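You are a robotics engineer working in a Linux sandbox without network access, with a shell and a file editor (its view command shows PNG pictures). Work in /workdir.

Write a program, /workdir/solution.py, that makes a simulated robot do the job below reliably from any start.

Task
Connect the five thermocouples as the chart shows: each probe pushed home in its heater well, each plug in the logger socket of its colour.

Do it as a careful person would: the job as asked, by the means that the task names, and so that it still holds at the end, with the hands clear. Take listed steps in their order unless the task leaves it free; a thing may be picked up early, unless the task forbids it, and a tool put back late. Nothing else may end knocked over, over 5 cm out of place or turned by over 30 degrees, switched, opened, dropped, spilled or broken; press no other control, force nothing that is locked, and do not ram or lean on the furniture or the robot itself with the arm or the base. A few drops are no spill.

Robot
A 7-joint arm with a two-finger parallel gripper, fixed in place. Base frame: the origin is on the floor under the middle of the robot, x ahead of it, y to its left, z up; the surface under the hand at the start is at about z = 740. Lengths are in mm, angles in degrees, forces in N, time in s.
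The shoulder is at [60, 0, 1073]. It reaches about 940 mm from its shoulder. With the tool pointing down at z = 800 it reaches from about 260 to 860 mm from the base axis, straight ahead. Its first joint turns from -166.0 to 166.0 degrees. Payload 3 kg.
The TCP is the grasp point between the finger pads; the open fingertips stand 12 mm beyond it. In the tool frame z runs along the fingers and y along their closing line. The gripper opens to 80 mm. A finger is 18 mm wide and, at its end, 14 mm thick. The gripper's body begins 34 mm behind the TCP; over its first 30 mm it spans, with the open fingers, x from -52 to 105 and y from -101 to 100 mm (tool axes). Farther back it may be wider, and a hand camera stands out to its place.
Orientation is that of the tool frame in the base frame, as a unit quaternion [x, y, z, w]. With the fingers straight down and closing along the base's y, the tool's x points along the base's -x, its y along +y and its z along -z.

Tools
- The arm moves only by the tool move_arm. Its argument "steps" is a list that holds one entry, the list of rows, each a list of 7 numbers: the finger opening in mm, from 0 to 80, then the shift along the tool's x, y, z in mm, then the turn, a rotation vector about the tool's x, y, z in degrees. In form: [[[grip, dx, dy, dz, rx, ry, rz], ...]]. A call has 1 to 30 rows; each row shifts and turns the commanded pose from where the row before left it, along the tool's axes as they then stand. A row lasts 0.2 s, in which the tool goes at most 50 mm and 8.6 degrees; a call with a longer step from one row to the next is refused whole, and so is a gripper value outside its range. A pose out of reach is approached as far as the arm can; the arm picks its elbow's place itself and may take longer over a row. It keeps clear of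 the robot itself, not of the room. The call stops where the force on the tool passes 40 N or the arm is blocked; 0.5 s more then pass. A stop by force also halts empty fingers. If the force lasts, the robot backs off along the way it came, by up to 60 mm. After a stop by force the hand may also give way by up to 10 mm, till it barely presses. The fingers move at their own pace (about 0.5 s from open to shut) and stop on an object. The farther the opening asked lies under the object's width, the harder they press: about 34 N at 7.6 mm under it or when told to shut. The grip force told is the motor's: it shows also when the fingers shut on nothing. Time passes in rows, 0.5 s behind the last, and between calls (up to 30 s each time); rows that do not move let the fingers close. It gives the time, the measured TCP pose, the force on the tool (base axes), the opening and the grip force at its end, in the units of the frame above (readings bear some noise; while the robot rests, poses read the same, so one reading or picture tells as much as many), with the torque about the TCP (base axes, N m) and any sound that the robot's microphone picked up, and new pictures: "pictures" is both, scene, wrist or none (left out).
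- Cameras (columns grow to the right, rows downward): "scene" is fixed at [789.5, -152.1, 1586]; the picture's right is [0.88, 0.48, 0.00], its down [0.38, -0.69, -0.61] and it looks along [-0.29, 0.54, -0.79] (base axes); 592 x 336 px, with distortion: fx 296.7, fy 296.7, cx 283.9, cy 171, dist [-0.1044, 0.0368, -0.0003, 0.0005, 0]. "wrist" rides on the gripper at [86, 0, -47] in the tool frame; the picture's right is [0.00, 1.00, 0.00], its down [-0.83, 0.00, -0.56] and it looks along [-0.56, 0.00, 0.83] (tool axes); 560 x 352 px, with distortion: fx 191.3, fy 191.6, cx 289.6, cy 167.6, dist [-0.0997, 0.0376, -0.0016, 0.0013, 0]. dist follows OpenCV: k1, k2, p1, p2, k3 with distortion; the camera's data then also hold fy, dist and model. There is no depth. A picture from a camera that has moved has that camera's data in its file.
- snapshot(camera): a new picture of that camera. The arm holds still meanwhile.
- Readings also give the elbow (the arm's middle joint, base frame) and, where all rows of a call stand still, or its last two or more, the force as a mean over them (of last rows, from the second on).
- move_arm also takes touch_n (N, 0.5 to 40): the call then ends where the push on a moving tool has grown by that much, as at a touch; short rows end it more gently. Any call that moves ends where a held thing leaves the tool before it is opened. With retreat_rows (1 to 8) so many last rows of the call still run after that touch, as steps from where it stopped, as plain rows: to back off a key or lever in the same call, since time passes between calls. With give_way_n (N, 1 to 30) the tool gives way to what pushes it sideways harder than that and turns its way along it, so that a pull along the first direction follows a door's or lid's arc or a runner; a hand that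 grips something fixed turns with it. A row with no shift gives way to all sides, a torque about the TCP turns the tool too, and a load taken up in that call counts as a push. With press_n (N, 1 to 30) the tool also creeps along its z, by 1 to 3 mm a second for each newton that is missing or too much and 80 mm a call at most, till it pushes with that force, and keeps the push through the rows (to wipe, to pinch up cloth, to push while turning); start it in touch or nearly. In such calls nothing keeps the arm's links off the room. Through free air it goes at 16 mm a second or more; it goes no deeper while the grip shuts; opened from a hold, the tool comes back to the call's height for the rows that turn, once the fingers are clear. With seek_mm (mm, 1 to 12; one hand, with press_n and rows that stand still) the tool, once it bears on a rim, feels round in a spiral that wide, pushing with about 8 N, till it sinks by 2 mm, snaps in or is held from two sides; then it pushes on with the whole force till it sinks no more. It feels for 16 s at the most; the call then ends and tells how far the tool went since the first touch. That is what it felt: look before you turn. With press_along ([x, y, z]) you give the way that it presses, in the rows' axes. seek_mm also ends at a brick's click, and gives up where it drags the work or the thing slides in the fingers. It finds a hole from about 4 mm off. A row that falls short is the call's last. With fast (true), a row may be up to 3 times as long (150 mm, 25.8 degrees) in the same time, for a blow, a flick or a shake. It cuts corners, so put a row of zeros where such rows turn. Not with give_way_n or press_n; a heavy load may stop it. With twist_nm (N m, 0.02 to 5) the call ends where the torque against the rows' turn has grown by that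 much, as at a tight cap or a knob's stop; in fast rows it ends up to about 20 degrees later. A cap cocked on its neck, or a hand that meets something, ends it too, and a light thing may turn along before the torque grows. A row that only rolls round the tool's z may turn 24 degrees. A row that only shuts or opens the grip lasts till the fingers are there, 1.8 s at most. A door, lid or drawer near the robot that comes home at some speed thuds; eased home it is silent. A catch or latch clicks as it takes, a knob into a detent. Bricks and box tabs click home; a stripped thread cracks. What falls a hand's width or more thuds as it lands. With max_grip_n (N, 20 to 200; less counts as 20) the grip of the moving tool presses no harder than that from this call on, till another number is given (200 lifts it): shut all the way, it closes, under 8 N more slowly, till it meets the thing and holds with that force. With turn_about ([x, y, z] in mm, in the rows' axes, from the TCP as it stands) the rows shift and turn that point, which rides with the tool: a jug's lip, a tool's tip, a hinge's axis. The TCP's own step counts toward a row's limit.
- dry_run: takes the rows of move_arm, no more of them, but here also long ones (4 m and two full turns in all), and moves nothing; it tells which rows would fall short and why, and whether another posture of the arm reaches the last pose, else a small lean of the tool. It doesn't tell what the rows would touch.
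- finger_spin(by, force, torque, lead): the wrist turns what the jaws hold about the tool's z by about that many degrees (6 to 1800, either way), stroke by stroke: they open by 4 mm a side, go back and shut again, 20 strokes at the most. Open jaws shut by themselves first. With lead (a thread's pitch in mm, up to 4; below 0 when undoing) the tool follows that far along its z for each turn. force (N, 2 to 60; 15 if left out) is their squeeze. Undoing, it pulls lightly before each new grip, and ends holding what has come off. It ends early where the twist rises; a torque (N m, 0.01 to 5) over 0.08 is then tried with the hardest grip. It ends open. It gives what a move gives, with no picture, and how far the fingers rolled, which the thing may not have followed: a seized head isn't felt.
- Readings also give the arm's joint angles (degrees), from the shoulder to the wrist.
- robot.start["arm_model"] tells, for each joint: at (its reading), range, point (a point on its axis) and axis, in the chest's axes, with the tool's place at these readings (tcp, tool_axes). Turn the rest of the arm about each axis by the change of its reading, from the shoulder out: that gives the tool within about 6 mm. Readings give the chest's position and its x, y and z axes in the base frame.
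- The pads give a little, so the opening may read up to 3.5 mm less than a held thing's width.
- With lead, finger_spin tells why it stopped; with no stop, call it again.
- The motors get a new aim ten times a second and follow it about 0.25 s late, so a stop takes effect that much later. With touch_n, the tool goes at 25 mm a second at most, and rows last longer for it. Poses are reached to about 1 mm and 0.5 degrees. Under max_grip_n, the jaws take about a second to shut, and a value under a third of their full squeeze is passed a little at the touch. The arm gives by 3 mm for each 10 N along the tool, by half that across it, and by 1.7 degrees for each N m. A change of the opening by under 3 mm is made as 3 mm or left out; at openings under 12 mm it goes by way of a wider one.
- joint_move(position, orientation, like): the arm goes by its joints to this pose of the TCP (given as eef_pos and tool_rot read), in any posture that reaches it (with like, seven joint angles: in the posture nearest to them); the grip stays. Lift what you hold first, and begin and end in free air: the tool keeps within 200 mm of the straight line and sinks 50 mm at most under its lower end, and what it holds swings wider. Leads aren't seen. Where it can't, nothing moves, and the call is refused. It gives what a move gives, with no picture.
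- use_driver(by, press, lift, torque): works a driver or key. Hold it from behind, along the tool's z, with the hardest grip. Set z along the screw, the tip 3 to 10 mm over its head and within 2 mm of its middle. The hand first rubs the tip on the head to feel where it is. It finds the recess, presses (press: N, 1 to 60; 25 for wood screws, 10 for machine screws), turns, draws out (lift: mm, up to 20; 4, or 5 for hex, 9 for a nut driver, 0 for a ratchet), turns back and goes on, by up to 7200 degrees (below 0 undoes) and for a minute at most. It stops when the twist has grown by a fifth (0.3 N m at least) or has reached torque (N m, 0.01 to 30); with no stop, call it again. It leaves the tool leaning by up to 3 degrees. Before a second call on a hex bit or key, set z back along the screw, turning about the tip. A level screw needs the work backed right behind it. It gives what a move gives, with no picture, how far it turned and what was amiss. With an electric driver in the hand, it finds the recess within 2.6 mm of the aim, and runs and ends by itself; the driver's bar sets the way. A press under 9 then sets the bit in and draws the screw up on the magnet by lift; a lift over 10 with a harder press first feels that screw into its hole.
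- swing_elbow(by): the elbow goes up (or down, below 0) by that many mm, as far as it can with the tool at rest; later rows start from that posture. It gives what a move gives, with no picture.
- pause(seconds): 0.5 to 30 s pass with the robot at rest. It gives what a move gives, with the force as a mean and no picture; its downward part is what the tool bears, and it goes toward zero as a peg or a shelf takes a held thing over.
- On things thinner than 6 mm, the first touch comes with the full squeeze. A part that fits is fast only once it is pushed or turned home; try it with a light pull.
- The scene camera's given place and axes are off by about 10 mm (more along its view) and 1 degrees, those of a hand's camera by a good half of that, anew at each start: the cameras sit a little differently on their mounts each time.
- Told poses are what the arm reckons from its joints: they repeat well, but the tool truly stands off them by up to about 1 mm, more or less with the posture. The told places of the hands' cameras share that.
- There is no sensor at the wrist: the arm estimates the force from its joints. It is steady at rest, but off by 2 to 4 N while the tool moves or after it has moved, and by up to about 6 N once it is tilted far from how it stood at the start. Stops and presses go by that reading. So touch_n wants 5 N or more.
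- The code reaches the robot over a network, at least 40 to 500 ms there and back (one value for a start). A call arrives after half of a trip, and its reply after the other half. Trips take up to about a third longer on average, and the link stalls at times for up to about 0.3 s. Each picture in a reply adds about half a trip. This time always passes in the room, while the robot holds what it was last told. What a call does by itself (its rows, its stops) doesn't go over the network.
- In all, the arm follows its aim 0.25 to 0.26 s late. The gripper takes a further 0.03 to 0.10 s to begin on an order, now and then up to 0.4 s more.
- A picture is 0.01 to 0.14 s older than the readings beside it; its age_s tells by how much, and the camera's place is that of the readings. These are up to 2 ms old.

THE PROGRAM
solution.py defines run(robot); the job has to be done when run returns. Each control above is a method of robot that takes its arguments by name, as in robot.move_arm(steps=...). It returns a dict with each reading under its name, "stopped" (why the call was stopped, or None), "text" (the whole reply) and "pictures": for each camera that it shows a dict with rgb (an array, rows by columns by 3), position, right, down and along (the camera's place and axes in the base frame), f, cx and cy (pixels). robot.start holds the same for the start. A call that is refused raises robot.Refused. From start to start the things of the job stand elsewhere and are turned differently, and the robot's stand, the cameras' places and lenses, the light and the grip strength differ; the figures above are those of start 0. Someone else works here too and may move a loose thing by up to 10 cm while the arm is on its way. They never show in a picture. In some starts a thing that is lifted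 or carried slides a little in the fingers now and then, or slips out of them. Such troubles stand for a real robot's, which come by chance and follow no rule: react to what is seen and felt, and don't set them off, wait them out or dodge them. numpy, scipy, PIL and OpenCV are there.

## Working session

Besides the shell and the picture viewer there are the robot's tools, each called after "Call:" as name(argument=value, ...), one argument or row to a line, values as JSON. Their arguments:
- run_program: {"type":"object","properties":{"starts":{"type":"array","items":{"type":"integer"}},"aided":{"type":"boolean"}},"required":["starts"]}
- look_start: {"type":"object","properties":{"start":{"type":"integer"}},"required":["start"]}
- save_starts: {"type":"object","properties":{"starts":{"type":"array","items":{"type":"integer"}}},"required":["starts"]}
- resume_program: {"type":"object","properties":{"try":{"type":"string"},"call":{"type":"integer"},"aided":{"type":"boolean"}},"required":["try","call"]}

Start 0 reads:
clock: 0.0
eef_pos: [83.2, 478.2, 1008.1]
tool_rot: [0.0, 1.0, 0.001, 0.0]
wrist_force: [0.0, 0.0, 0.0]
wrist_torque: [0.0, 0.0, 0.0]
gripper_width: 80.0
grasp_force: 0.0
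joint angles: [68.6, -7.6, 18.4, 136.9, 3.1, 50.2, 84.9]
elbow: [49.1, 43.0, 1397.1]
chest position: [0.0, -0.2, 1073.0]
chest axes: [[1.0, 0.0004, 0.0], [-0.0004, 1.0, 0.0], [0.0, 0.0, 1.0]]
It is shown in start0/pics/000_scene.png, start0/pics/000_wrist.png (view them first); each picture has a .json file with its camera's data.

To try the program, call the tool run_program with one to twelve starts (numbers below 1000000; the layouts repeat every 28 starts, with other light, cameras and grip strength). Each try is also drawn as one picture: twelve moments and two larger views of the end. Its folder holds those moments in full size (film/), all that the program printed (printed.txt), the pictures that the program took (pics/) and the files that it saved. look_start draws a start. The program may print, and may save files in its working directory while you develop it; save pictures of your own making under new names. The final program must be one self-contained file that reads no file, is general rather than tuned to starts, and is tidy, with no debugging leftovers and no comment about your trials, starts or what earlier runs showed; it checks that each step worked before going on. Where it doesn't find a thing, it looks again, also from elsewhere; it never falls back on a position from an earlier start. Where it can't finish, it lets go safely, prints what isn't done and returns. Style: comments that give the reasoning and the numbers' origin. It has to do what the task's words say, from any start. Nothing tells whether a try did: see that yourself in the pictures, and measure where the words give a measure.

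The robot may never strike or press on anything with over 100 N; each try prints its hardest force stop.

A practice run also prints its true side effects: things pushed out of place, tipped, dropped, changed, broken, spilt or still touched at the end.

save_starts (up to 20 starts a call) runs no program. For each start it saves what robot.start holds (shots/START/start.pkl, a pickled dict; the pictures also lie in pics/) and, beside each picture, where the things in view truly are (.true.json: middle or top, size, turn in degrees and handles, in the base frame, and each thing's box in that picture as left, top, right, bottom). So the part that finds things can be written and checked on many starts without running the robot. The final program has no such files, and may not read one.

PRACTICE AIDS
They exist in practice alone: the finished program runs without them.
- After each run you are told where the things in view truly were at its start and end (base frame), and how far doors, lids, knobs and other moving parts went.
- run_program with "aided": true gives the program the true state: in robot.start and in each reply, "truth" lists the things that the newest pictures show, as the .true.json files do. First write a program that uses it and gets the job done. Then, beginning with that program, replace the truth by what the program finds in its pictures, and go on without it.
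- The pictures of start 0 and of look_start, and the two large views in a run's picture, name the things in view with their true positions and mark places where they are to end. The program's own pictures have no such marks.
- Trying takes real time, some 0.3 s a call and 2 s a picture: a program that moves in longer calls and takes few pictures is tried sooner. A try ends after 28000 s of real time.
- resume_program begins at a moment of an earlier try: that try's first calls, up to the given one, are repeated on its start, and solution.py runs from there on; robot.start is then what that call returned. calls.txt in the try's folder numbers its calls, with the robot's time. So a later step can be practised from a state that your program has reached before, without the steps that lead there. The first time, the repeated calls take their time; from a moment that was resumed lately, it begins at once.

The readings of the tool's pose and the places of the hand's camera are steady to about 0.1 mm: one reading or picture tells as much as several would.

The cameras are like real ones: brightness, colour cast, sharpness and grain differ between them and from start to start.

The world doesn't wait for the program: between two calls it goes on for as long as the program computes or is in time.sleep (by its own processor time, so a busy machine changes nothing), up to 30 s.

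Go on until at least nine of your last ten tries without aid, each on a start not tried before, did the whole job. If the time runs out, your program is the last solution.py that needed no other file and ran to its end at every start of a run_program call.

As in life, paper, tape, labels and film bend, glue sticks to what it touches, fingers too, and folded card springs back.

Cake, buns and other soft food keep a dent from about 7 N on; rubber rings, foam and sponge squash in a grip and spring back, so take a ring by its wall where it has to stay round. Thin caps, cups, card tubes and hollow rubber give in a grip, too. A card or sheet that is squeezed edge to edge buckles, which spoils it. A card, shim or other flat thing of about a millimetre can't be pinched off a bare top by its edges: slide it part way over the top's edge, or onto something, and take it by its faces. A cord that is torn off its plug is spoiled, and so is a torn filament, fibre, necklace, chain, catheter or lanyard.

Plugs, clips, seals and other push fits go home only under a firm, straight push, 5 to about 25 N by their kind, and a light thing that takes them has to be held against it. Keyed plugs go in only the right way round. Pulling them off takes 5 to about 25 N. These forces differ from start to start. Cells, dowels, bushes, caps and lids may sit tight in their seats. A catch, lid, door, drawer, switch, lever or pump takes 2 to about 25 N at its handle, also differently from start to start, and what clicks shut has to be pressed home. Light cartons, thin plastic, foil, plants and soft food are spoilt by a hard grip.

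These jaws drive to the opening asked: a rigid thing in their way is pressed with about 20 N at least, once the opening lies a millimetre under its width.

```bash
cd /workdir; ls -laR . | head -50; cat start0/pics/*.json; nproc; free -g; python3 -c "import cv2, numpy, scipy; print(cv2.__version__, numpy.__version__, scipy.__version__)"
```

```text
.:
total 16
drwxr-xr-x  4 agent agent 4096 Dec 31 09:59 .
drwxr-xr-x 22 root  root  4096 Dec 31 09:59 ..
drwxr-xr-x  2 agent agent 4096 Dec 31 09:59 pics
drwxr-xr-x  3 agent agent 4096 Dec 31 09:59 start0

./pics:
total 8
drwxr-xr-x 2 agent agent 4096 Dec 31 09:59 .
drwxr-xr-x 4 agent agent 4096 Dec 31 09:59 ..

./start0:
total 12
drwxr-xr-x 3 agent agent 4096 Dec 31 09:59 .
drwxr-xr-x 4 agent agent 4096 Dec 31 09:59 ..
drwxr-xr-x 2 agent agent 4096 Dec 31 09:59 pics

./start0/pics:
total 620
drwxr-xr-x 2 agent agent   4096 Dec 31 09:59 .
drwxr-xr-x 3 agent agent   4096 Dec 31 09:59 ..
-rw-r--r-- 1 agent agent    273 Jan  1  1970 000_scene.json
-rw-r--r-- 1 agent agent 326302 Jan  1  1970 000_scene.png
-rw-r--r-- 1 agent agent    270 Jan  1  1970 000_wrist.json
-rw-r--r-- 1 agent agent 289227 Jan  1  1970 000_wrist.png
{"position": [789.5, -152.1, 1586.0], "right": [0.8785, 0.4778, 0.0], "down": [0.3775, -0.6939, -0.6132], "along": [-0.293, 0.5386, -0.7899], "f": 296.7, "cx": 283.9, "cy": 171.0, "fy": 296.7, "dist": [-0.1044, 0.0368, -0.0003, 0.0005, 0], "model": "radial", "age_s": 0.09}{"position": [-3.9, 478.5, 1055.2], "right": [0.001, 1.0, 0.0046], "down": [0.8277, -0.0033, 0.5613], "along": [0.5613, 0.0033, -0.8277], "f": 191.3, "cx": 289.6, "cy": 167.6, "fy": 191.6, "dist": [-0.0997, 0.0376, -0.0016, 0.0013, 0], "model": "radial", "age_s": 0.095}2
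               total        used        free      shared  buff/cache   available
Mem:               3           0           3           0           0           3
Swap:              0           0           0
4.12.0 2.3.5 1.16.1
```

View /workdir/start0/pics/000_scene.png

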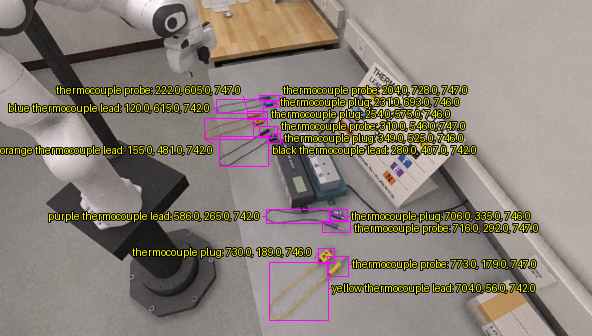

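View /workdir/start0/pics/000_wrist.png

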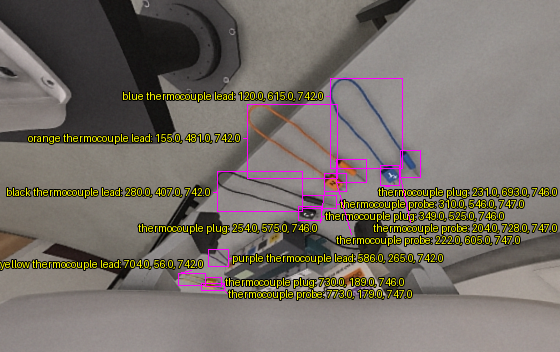

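Call:
save_starts(
  starts=[0,1,2,3,4,5,6,7,8,9,10,11,12,13],
)

```text
shots/0: start.pkl, pics/000_scene.true.json, pics/000_wrist.true.json
shots/1: start.pkl, pics/000_scene.true.json, pics/000_wrist.true.json
shots/2: start.pkl, pics/000_scene.true.json, pics/000_wrist.true.json
shots/3: start.pkl, pics/000_scene.true.json, pics/000_wrist.true.json
shots/4: start.pkl, pics/000_scene.true.json, pics/000_wrist.true.json
shots/5: start.pkl, pics/000_scene.true.json, pics/000_wrist.true.json
shots/6: start.pkl, pics/000_scene.true.json, pics/000_wrist.true.json
shots/7: start.pkl, pics/000_scene.true.json, pics/000_wrist.true.json
shots/8: start.pkl, pics/000_scene.true.json, pics/000_wrist.true.json
shots/9: start.pkl, pics/000_scene.true.json, pics/000_wrist.true.json
shots/10: start.pkl, pics/000_scene.true.json, pics/000_wrist.true.json
shots/11: start.pkl, pics/000_scene.true.json, pics/000_wrist.true.json
shots/12: start.pkl, pics/000_scene.true.json, pics/000_wrist.true.json
shots/13: start.pkl, pics/000_scene.true.json, pics/000_wrist.true.json
```

Call:
save_starts(
  starts=[14,15,16,17,18,19,20,21,22,23,24,25,26,27],
)

```text
shots/14: start.pkl, pics/000_scene.true.json, pics/000_wrist.true.json
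shots/15: start.pkl, pics/000_scene.true.json, pics/000_wrist.true.json
shots/16: start.pkl, pics/000_scene.true.json, pics/000_wrist.true.json
shots/17: start.pkl, pics/000_scene.true.json, pics/000_wrist.true.json
shots/18: start.pkl, pics/000_scene.true.json, pics/000_wrist.true.json
shots/19: start.pkl, pics/000_scene.true.json, pics/000_wrist.true.json
shots/20: start.pkl, pics/000_scene.true.json, pics/000_wrist.true.json
shots/21: start.pkl, pics/000_scene.true.json, pics/000_wrist.true.json
shots/22: start.pkl, pics/000_scene.true.json, pics/000_wrist.true.json
shots/23: start.pkl, pics/000_scene.true.json, pics/000_wrist.true.json
shots/24: start.pkl, pics/000_scene.true.json, pics/000_wrist.true.json
shots/25: start.pkl, pics/000_scene.true.json, pics/000_wrist.true.json
shots/26: start.pkl, pics/000_scene.true.json, pics/000_wrist.true.json
shots/27: start.pkl, pics/000_scene.true.json, pics/000_wrist.true.json
```

```bash
cd /workdir; ls -R shots/0; cat shots/0/pics/000_scene.true.json; echo; python3 -c "
import pickle
d=pickle.load(open('shots/0/start.pkl','rb'))
for k,v in d.items():
    if k=='pictures':
        for c,p in v.items():
            print(c,{a:(b if a!='rgb' else b.shape) for a,b in p.items()})
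    else: print(k,v)
"
```

```text
shots/0:
pics
start.pkl

shots/0/pics:
000_scene.json
000_scene.png
000_scene.true.json
000_wrist.json
000_wrist.png
000_wrist.true.json
{"time_s": 0.0, "things": [{"name": "yellow thermocouple lead", "centre": [704.0, 56.0, 742.0], "corners": [[759.0, 139.0, 747.0], [721.0, 165.0, 746.0], [661.0, -21.0, 742.0], [690.0, -32.0, 742.0]], "top_z": 747.0, "box": [269, 262, 328, 320]}, {"name": "thermocouple plug", "centre": [730.0, 189.0, 746.0], "size": [25.0, 13.0, 57.0], "yaw": -20.0, "tilt": 90, "foot_top_z": [740.0, 753.0], "box": [318, 248, 334, 263]}, {"name": "thermocouple probe", "centre": [773.0, 179.0, 747.0], "size": [14.0, 14.0, 89.0], "yaw": -20.0, "tilt": 90, "foot_top_z": [740.0, 754.0], "box": [327, 256, 348, 276]}, {"name": "black thermocouple lead", "centre": [280.0, 407.0, 742.0], "corners": [[340.0, 501.0, 746.0], [295.0, 506.0, 747.0], [231.0, 332.0, 742.0], [263.0, 319.0, 742.0]], "top_z": 747.0, "box": [219, 136, 268, 166]}, {"name": "thermocouple plug", "centre": [349.0, 525.0, 746.0], "size": [25.0, 13.0, 57.0], "yaw": -21.0, "tilt": 90, "foot_top_z": [740.0, 753.0], "box": [267, 133, 280, 143]}, {"name": "thermocouple probe", "centre": [310.0, 546.0, 747.0], "size": [14.0, 14.0, 89.0], "yaw": -21.0, "tilt": 90, "foot_top_z": [740.0, 754.0], "box": [259, 126, 277, 137]}, {"name": "blue thermocouple lead", "centre": [120.0, 615.0, 742.0], "corners": [[212.0, 674.0, 746.0], [174.0, 698.0, 747.0], [45.0, 567.0, 742.0], [67.0, 545.0, 742.0]], "top_z": 747.0, "box": [216, 99, 263, 113]}, {"name": "thermocouple plug", "centre": [231.0, 693.0, 746.0], "size": [25.0, 13.0, 57.0], "yaw": -46.0, "tilt": 90, "foot_top_z": [740.0, 753.0], "box": [263, 101, 276, 107]}, {"name": "thermocouple probe", "centre": [204.0, 728.0, 747.0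], "size": [14.0, 14.0, 89.0], "yaw": -46.0, "tilt": 90, "foot_top_z": [740.0, 754.0], "box": [259, 95, 279, 100]}, {"name": "purple thermocouple lead", "centre": [586.0, 265.0, 742.0], "corners": [[679.0, 332.0, 746.0], [502.0, 236.0, 742.0], [514.0, 211.0, 742.0], [674.0, 287.0, 747.0]], "top_z": 747.0, "box": [266, 209, 330, 223]}, {"name": "thermocouple plug", "centre": [706.0, 335.0, 746.0], "size": [25.0, 13.0, 57.0], "yaw": -83.0, "tilt": 90, "foot_top_z": [740.0, 753.0], "box": [329, 209, 347, 220]}, {"name": "thermocouple probe", "centre": [716.0, 292.0, 747.0], "size": [14.0, 14.0, 89.0], "yaw": -83.0, "tilt": 90, "foot_top_z": [740.0, 754.0], "box": [322, 221, 350, 232]}, {"name": "orange thermocouple lead", "centre": [155.0, 481.0, 742.0], "corners": [[237.0, 554.0, 746.0], [196.0, 572.0, 747.0], [90.0, 423.0, 737.0], [117.0, 402.0, 738.0]], "top_z": 747.0, "box": [204, 118, 253, 139]}, {"name": "thermocouple plug", "centre": [254.0, 575.0, 746.0], "size": [25.0, 13.0, 57.0], "yaw": -37.0, "tilt": 90, "foot_top_z": [740.0, 753.0], "box": [253, 118, 267, 126]}, {"name": "thermocouple probe", "centre": [222.0, 605.0, 747.0], "size": [14.0, 14.0, 89.0], "yaw": -37.0, "tilt": 90, "foot_top_z": [740.0, 754.0], "box": [247, 111, 267, 119]}]}
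stopped None
text clock: 0.0
eef_pos: [83.2, 478.2, 1008.1]
tool_rot: [0.0, 1.0, 0.001, 0.0]
wrist_force: [0.0, 0.0, 0.0]
wrist_torque: [0.0, 0.0, 0.0]
gripper_width: 80.0
grasp_force: 0.0
joint angles: [68.6, -7.6, 18.4, 136.9, 3.1, 50.2, 84.9]
elbow: [49.1, 43.0, 1397.1]
chest position: [0.0, -0.2, 1073.0]
chest axes: [[1.0, 0.0004, 0.0], [-0.0004, 1.0, 0.0], [0.0, 0.0, 1.0]]
clock 0.0
eef_pos [83.2, 478.2, 1008.1]
tool_rot [0.0, 1.0, 0.001, 0.0]
wrist_force [0.0, 0.0, 0.0]
wrist_torque [0.0, 0.0, 0.0]
gripper_width 80.0
grasp_force 0.0
joint angles [68.6, -7.6, 18.4, 136.9, 3.1, 50.2, 84.9]
elbow [49.1, 43.0, 1397.1]
chest position [0.0, -0.2, 1073.0]
chest axes [[1.0, 0.0004, 0.0], [-0.0004, 1.0, 0.0], [0.0, 0.0, 1.0]]
scene {'position': array([ 789.5, -152.1, 1586. ]), 'right': array([0.8785, 0.4778, 0.    ]), 'down': array([ 0.3775, -0.6939, -0.6132]), 'along': array([-0.293 ,  0.5386, -0.7899]), 'f': 296.7, 'cx': 283.9, 'cy': 171.0, 'fy': 296.7, 'dist': array([-0.1044,  0.0368, -0.0003,  0.0005,  0.    ]), 'model': 'radial', 'age_s': 0.09, 'rgb': (336, 592, 3)}
wrist {'position': array([  -3.9,  478.5, 1055.2]), 'right': array([0.001 , 1.    , 0.0046]), 'down': array([ 0.8277, -0.0033,  0.5613]), 'along': array([ 0.5613,  0.0033, -0.8277]), 'f': 191.3, 'cx': 289.6, 'cy': 167.6, 'fy': 191.6, 'dist': array([-0.0997,  0.0376, -0.0016,  0.0013,  0.    ]), 'model': 'radial', 'age_s': 0.095, 'rgb': (352, 560, 3)}
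arm_model {'at': [68.6, -7.58, 18.4, 136.89, 3.13, 50.2, 84.87], 'range': [[-164.0, 164.0], [-99.0, 99.0], [-164.0, 164.0], [6.0, 174.0], [-164.0, 164.0], [-33.0, 179.0], [-209.0, 119.0]], 'point': [[60.0, 0.0, 0.0], [60.0, 0.0, 0.0], [44.8, -38.8, 313.2], [48.9, 42.9, 323.6], [75.5, 390.2, 141.9], [75.5, 390.2, 141.9], [83.4, 478.1, 35.1]], 'axis': [[0.0, 0.0, 1.0], [-0.9311, 0.3648, 0.0], [-0.0481, -0.1228, 0.9913], [-0.9976, 0.0549, -0.0416], [0.0688, 0.7668, -0.6382], [-0.996, 0.0897, 0.0004], [-0.0002, 0.0025, -1.0]], 'slides': [False, False, False, False, False, False, False], 'tcp': [83.4, 478.3, -64.9], 'tool_axes': [[-1.0, 0.0003, 0.0002], [0.0003, 1.0, 0.0025], [-0.0002, 0.0025, -1.0]]}
```

```bash
cd /workdir; mkdir -p v; python3 -c "
import cv2,numpy as np
a=cv2.imread('shots/0/pics/000_scene.png'); cv2.imwrite('v/a.png',cv2.resize(a,None,fx=3,fy=3,interpolation=cv2.INTER_CUBIC))
ims=[cv2.imread(f'shots/{i}/pics/000_scene.png') for i in range(1,13)]
cv2.imwrite('v/b.png',np.vstack([np.hstack(ims[i*3:i*3+3]) for i in range(4)]))
"
```

```text
(no output)
```

View /workdir/v/a.png

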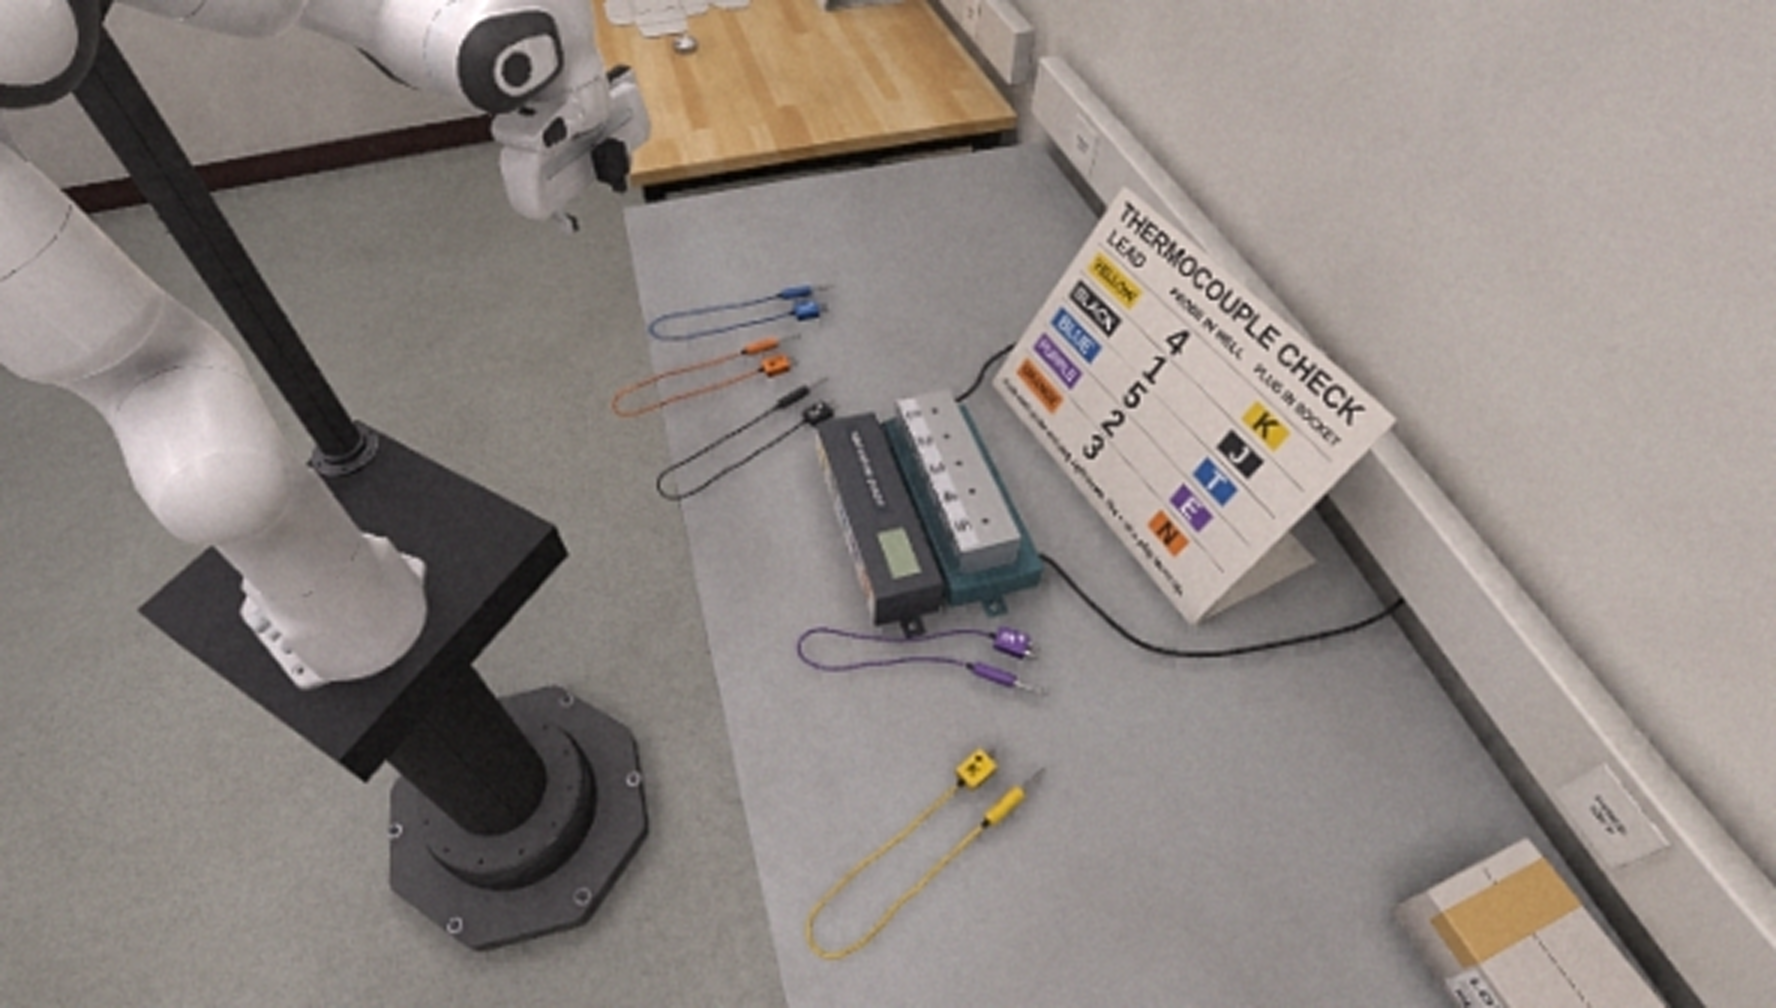

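View /workdir/v/b.png

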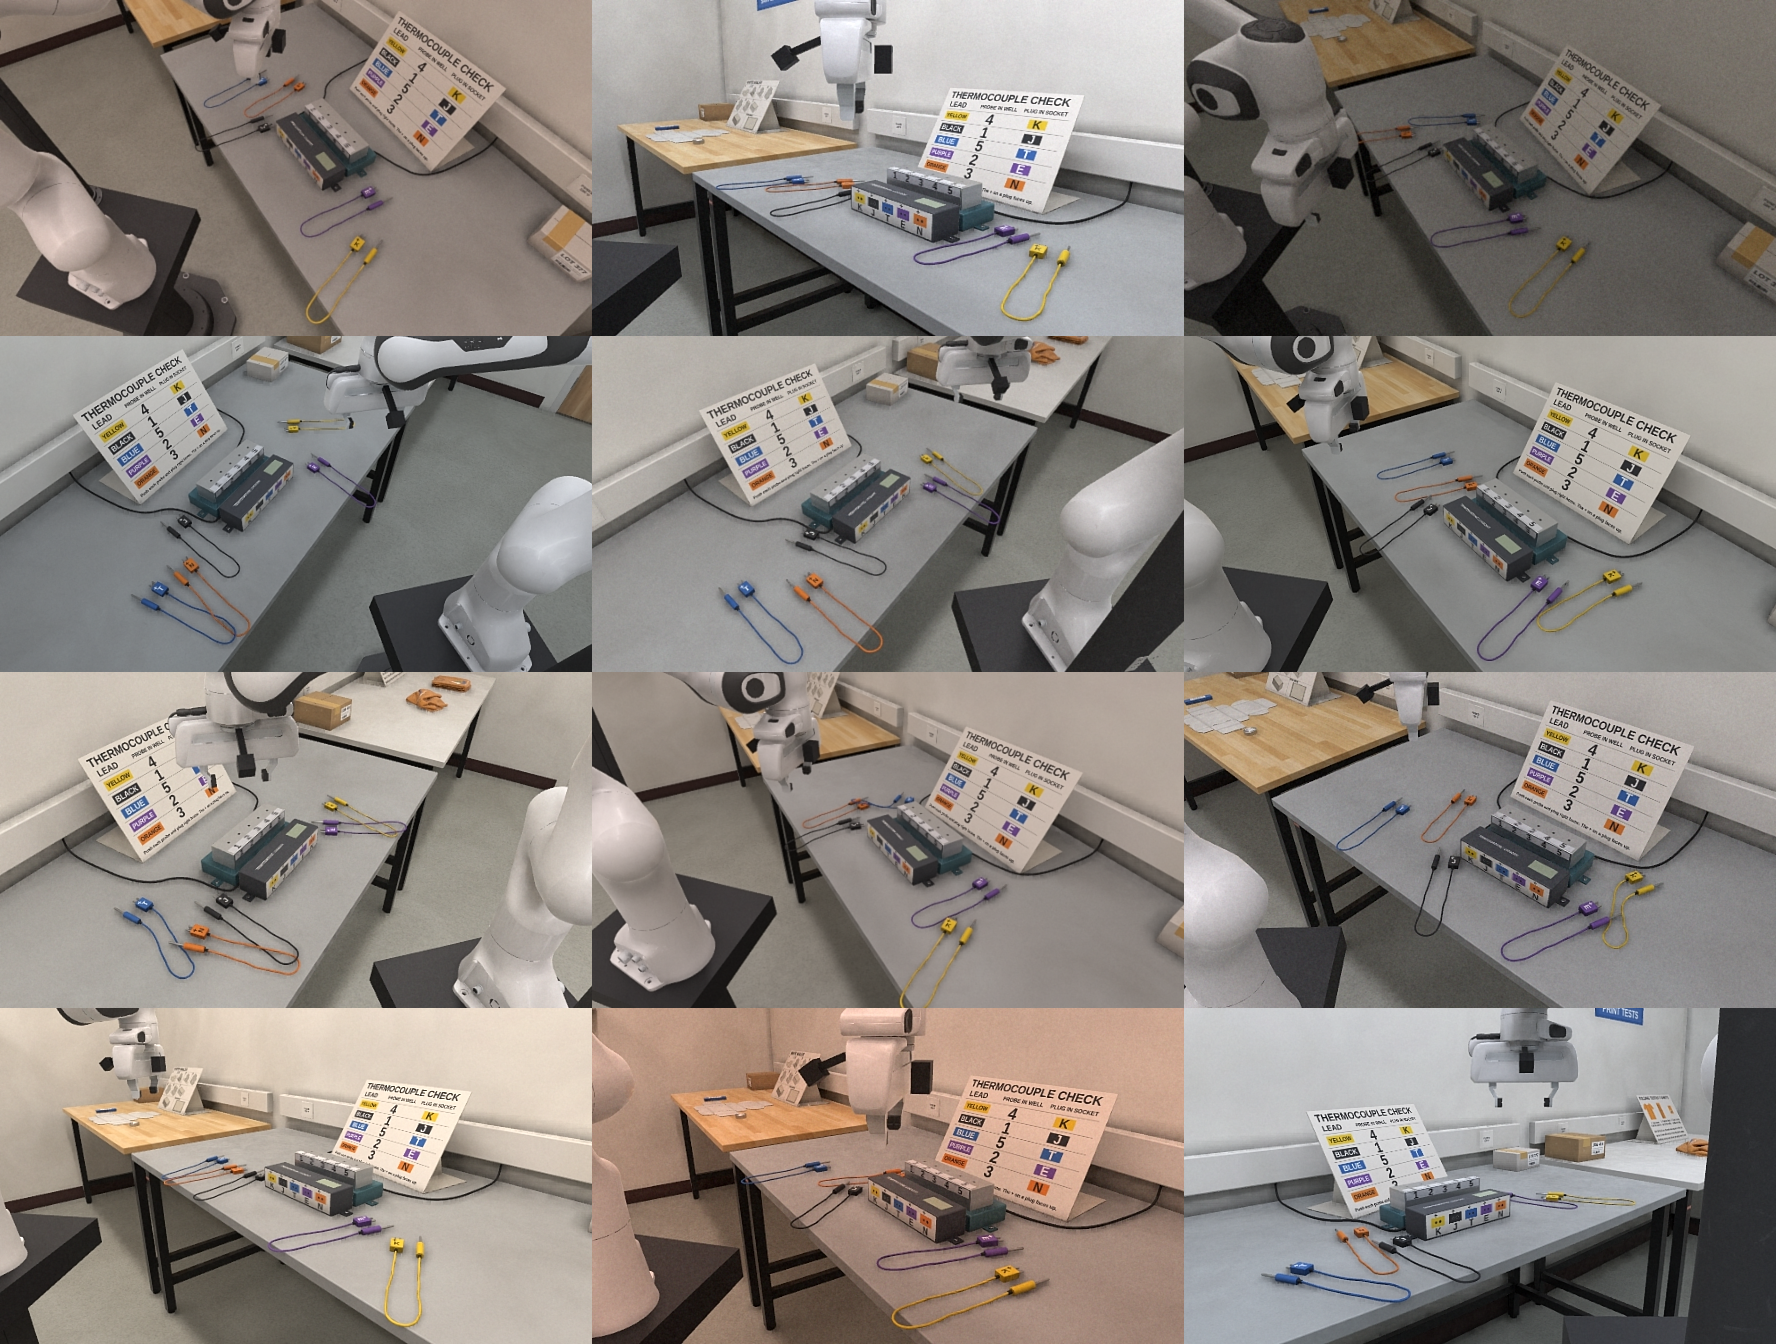

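```bash
cd /workdir; python3 -c "
import cv2,numpy as np
ims=[cv2.imread(f'shots/{i}/pics/000_scene.png') for i in range(13,28)]
print([i.shape for i in ims])
cv2.imwrite('v/b.png',np.vstack([np.hstack(ims[i*3:i*3+3]) for i in range(5)]))
import pickle,json
for i in range(28):
    d=pickle.load(open(f'shots/{i}/start.pkl','rb'))
    s=d['pictures']['scene'];w=d['pictures']['wrist']
    print(i,d['eef_pos'],d['tool_rot'],d['chest position'],s['position'],s['f'],w['f'],w['rgb'].shape,d['joint angles'])
"
```

```text
[(336, 592, 3), (336, 592, 3), (336, 592, 3), (336, 592, 3), (336, 592, 3), (336, 592, 3), (336, 592, 3), (336, 592, 3), (336, 592, 3), (336, 592, 3), (336, 592, 3), (336, 592, 3), (336, 592, 3), (336, 592, 3), (336, 592, 3)]
0 [83.2, 478.2, 1008.1] [0.0, 1.0, 0.001, 0.0] [0.0, -0.2, 1073.0] [ 789.5 -152.1 1586. ] 296.7 191.3 (352, 560, 3) [68.6, -7.6, 18.4, 136.9, 3.1, 50.2, 84.9]
1 [316.9, 422.5, 1100.2] [0.0, 1.0, 0.0, 0.0] [0.0, -0.0, 1073.0] [ 515.7 -176.  1574.2] 348.2 191.3 (352, 560, 3) [57.6, -10.4, 1.0, 126.0, 0.2, 64.4, 58.6]
2 [510.8, 111.0, 1007.0] [0.0, 1.0, 0.0, 0.0] [0.0, -0.0, 1073.1] [ 595.6 -468.1 1075.1] 421.6 191.3 (352, 560, 3) [13.8, -9.4, 0.0, 139.5, 0.0, 49.9, 13.8]
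3 [439.5, 20.4, 1023.1] [-0.001, 1.0, 0.0, -0.001] [0.1, -0.2, 1073.0] [ 756.9 -317.4 1448.3] 360.5 191.3 (352, 560, 3) [2.6, -26.1, 0.5, 152.8, 0.2, 53.5, 2.8]
4 [381.7, 210.2, 1094.7] [0.0, 1.0, 0.0, 0.0] [-0.0, 0.0, 1072.8] [-184.9  517.3 1525.6] 368.7 191.3 (352, 560, 3) [32.9, -30.1, 0.2, 144.9, 0.1, 65.2, 33.0]
5 [435.9, 121.5, 1088.0] [0.0, 1.0, 0.0, 0.0] [-0.0, 0.1, 1073.0] [-317.3  455.  1469. ] 375.4 191.3 (352, 560, 3) [23.1, -27.7, -4.8, 144.0, -2.5, 63.7, 20.0]
6 [209.4, 345.6, 1045.8] [-0.001, 1.0, 0.0, 0.0] [-0.1, -0.0, 1073.1] [ 565.7 -341.9 1419.7] 405.3 191.3 (352, 560, 3) [65.2, -28.7, 1.3, 151.3, 0.7, 57.5, 65.9]
7 [346.9, 439.3, 1089.7] [0.001, 1.0, 0.0, 0.0] [-0.2, 0.1, 1072.9] [-285.8  512.  1417.4] 400.3 191.3 (352, 560, 3) [56.6, -4.7, 0.3, 121.3, 0.1, 63.4, 56.9]
8 [228.8, 312.1, 1031.8] [-0.001, 1.0, 0.0, 0.0] [0.0, 0.1, 1072.8] [ 599.7 -314.1 1360.1] 349.6 191.3 (352, 560, 3) [61.5, -32.1, 0.1, 156.0, 0.1, 56.1, 61.5]
9 [325.5, 455.6, 1074.5] [0.001, 1.0, 0.0, 0.0] [0.0, 0.0, 1073.0] [ 389.4 -378.6 1407.8] 424.5 191.3 (352, 560, 3) [58.5, -3.6, 1.2, 122.3, 0.1, 61.3, 59.7]
10 [244.4, 373.4, 1017.0] [-0.002, 1.0, -0.001, 0.001] [0.2, 0.1, 1073.0] [ 678.9 -502.5 1115.2] 375.1 191.3 (352, 560, 3) [63.4, -18.7, 0.4, 147.3, 0.0, 51.5, 63.5]
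11 [477.4, 86.4, 1020.9] [0.0, 1.0, 0.0, 0.0] [-0.1, 0.1, 1072.9] [ 576.7 -425.4 1141.3] 424.5 191.3 (352, 560, 3) [11.7, -17.3, 0.0, 145.3, 0.0, 52.0, 11.7]
12 [447.4, 264.0, 1031.2] [-0.001, 1.0, 0.0, 0.0] [0.1, -0.3, 1073.1] [-370.9  303.5 1062.9] 424.5 191.3 (352, 560, 3) [34.2, -10.7, 0.1, 137.0, 0.0, 53.7, 34.2]
13 [18.2, 454.7, 1088.0] [0.0, 1.0, 0.0, 0.0] [0.1, 0.2, 1072.9] [ 657.7 -378.9 1234.8] 411.5 191.3 (352, 560, 3) [47.3, -23.2, 43.9, 133.4, 17.6, 64.8, 81.1]
14 [438.9, 37.8, 1077.2] [0.0, 1.0, 0.0, 0.0] [-0.1, -0.1, 1072.9] [-493.1  356.6 1269.3] 424.5 191.3 (352, 560, 3) [5.4, -29.9, 0.3, 147.4, 0.2, 62.5, 5.6]
15 [49.4, 430.4, 1092.9] [0.0, 1.0, 0.001, 0.001] [-0.0, 0.0, 1073.2] [ 510.4 -239.3 1450.5] 385.5 191.3 (352, 560, 3) [62.9, -23.9, 26.1, 137.6, 11.2, 64.4, 82.2]
16 [282.4, 390.8, 1040.5] [-0.001, 1.0, 0.0, 0.0] [-0.1, -0.2, 1073.2] [ 638.  -452.9 1097. ] 424.5 191.3 (352, 560, 3) [59.6, -14.7, 0.7, 139.6, 0.2, 55.1, 60.1]
17 [159.3, 458.6, 1053.9] [-0.001, 1.0, 0.0, 0.0] [-0.2, -0.0, 1072.9] [ 511.4 -356.6 1493.9] 390.0 191.3 (352, 560, 3) [77.1, -12.2, 0.6, 135.0, 0.1, 57.2, 77.6]
18 [339.7, 335.4, 1096.9] [0.0, 1.0, 0.0, 0.0] [0.2, 0.2, 1072.8] [-216.7  458.  1451.7] 403.8 191.3 (352, 560, 3) [48.7, -20.4, 1.4, 136.4, 0.5, 64.0, 49.7]
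19 [366.3, 423.5, 1040.2] [0.0, 1.0, 0.0, 0.0] [0.1, -0.0, 1072.9] [ 681.7 -278.7 1516.3] 367.5 191.3 (352, 560, 3) [53.6, -2.3, 0.5, 126.1, 0.0, 56.2, 54.1]
20 [453.0, 44.1, 1081.1] [0.0, 1.0, 0.001, 0.001] [0.1, -0.0, 1073.2] [ 759.2 -444.3 1273.6] 357.3 191.3 (352, 560, 3) [5.5, -27.3, 0.8, 144.8, 0.5, 62.5, 6.0]
21 [26.3, 419.0, 1082.4] [-0.001, 1.0, 0.0, 0.0] [-0.0, 0.2, 1072.9] [ 350.6 -287.  1506.8] 424.5 191.3 (352, 560, 3) [61.8, -26.3, 30.0, 140.2, 14.3, 63.7, 82.8]
22 [58.6, 464.7, 1057.7] [-0.001, 1.0, 0.0, 0.0] [0.1, -0.0, 1073.0] [ 650.1 -281.1 1424.4] 378.7 191.3 (352, 560, 3) [61.2, -15.0, 27.7, 135.3, 8.2, 58.3, 83.7]
23 [166.9, 429.1, 1027.2] [-0.001, 1.0, 0.0, 0.001] [0.1, -0.0, 1073.1] [ 350.7 -421.3 1215.8] 424.5 191.3 (352, 560, 3) [75.8, -15.0, 0.2, 142.1, 0.0, 52.9, 75.9]
24 [79.4, 414.7, 1013.0] [0.0, 1.0, 0.0, 0.0] [-0.0, 0.1, 1072.9] [ 513.9 -428.7 1290.2] 400.4 191.3 (352, 560, 3) [69.1, -19.5, 18.1, 147.7, 7.6, 51.2, 81.5]
25 [26.9, 453.4, 1008.2] [0.0, 1.0, 0.0, 0.001] [0.1, -0.1, 1073.0] [-226.7  660.2 1488.3] 344.1 191.3 (352, 560, 3) [51.9, -15.0, 41.7, 140.9, 12.7, 51.1, 84.6]
26 [382.6, 298.1, 1018.1] [0.0, 1.0, 0.0, 0.0] [0.1, -0.1, 1073.0] [ 580.8 -435.  1228.1] 376.9 191.3 (352, 560, 3) [42.1, -14.7, 0.7, 143.2, 0.2, 51.5, 42.6]
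27 [138.0, 490.2, 1044.5] [0.0, 1.0, 0.0, 0.0] [-0.1, -0.1, 1073.1] [-367.   650.8 2306.5] 424.5 191.3 (352, 560, 3) [77.1, -7.0, 3.7, 130.8, 0.6, 56.2, 80.5]
```

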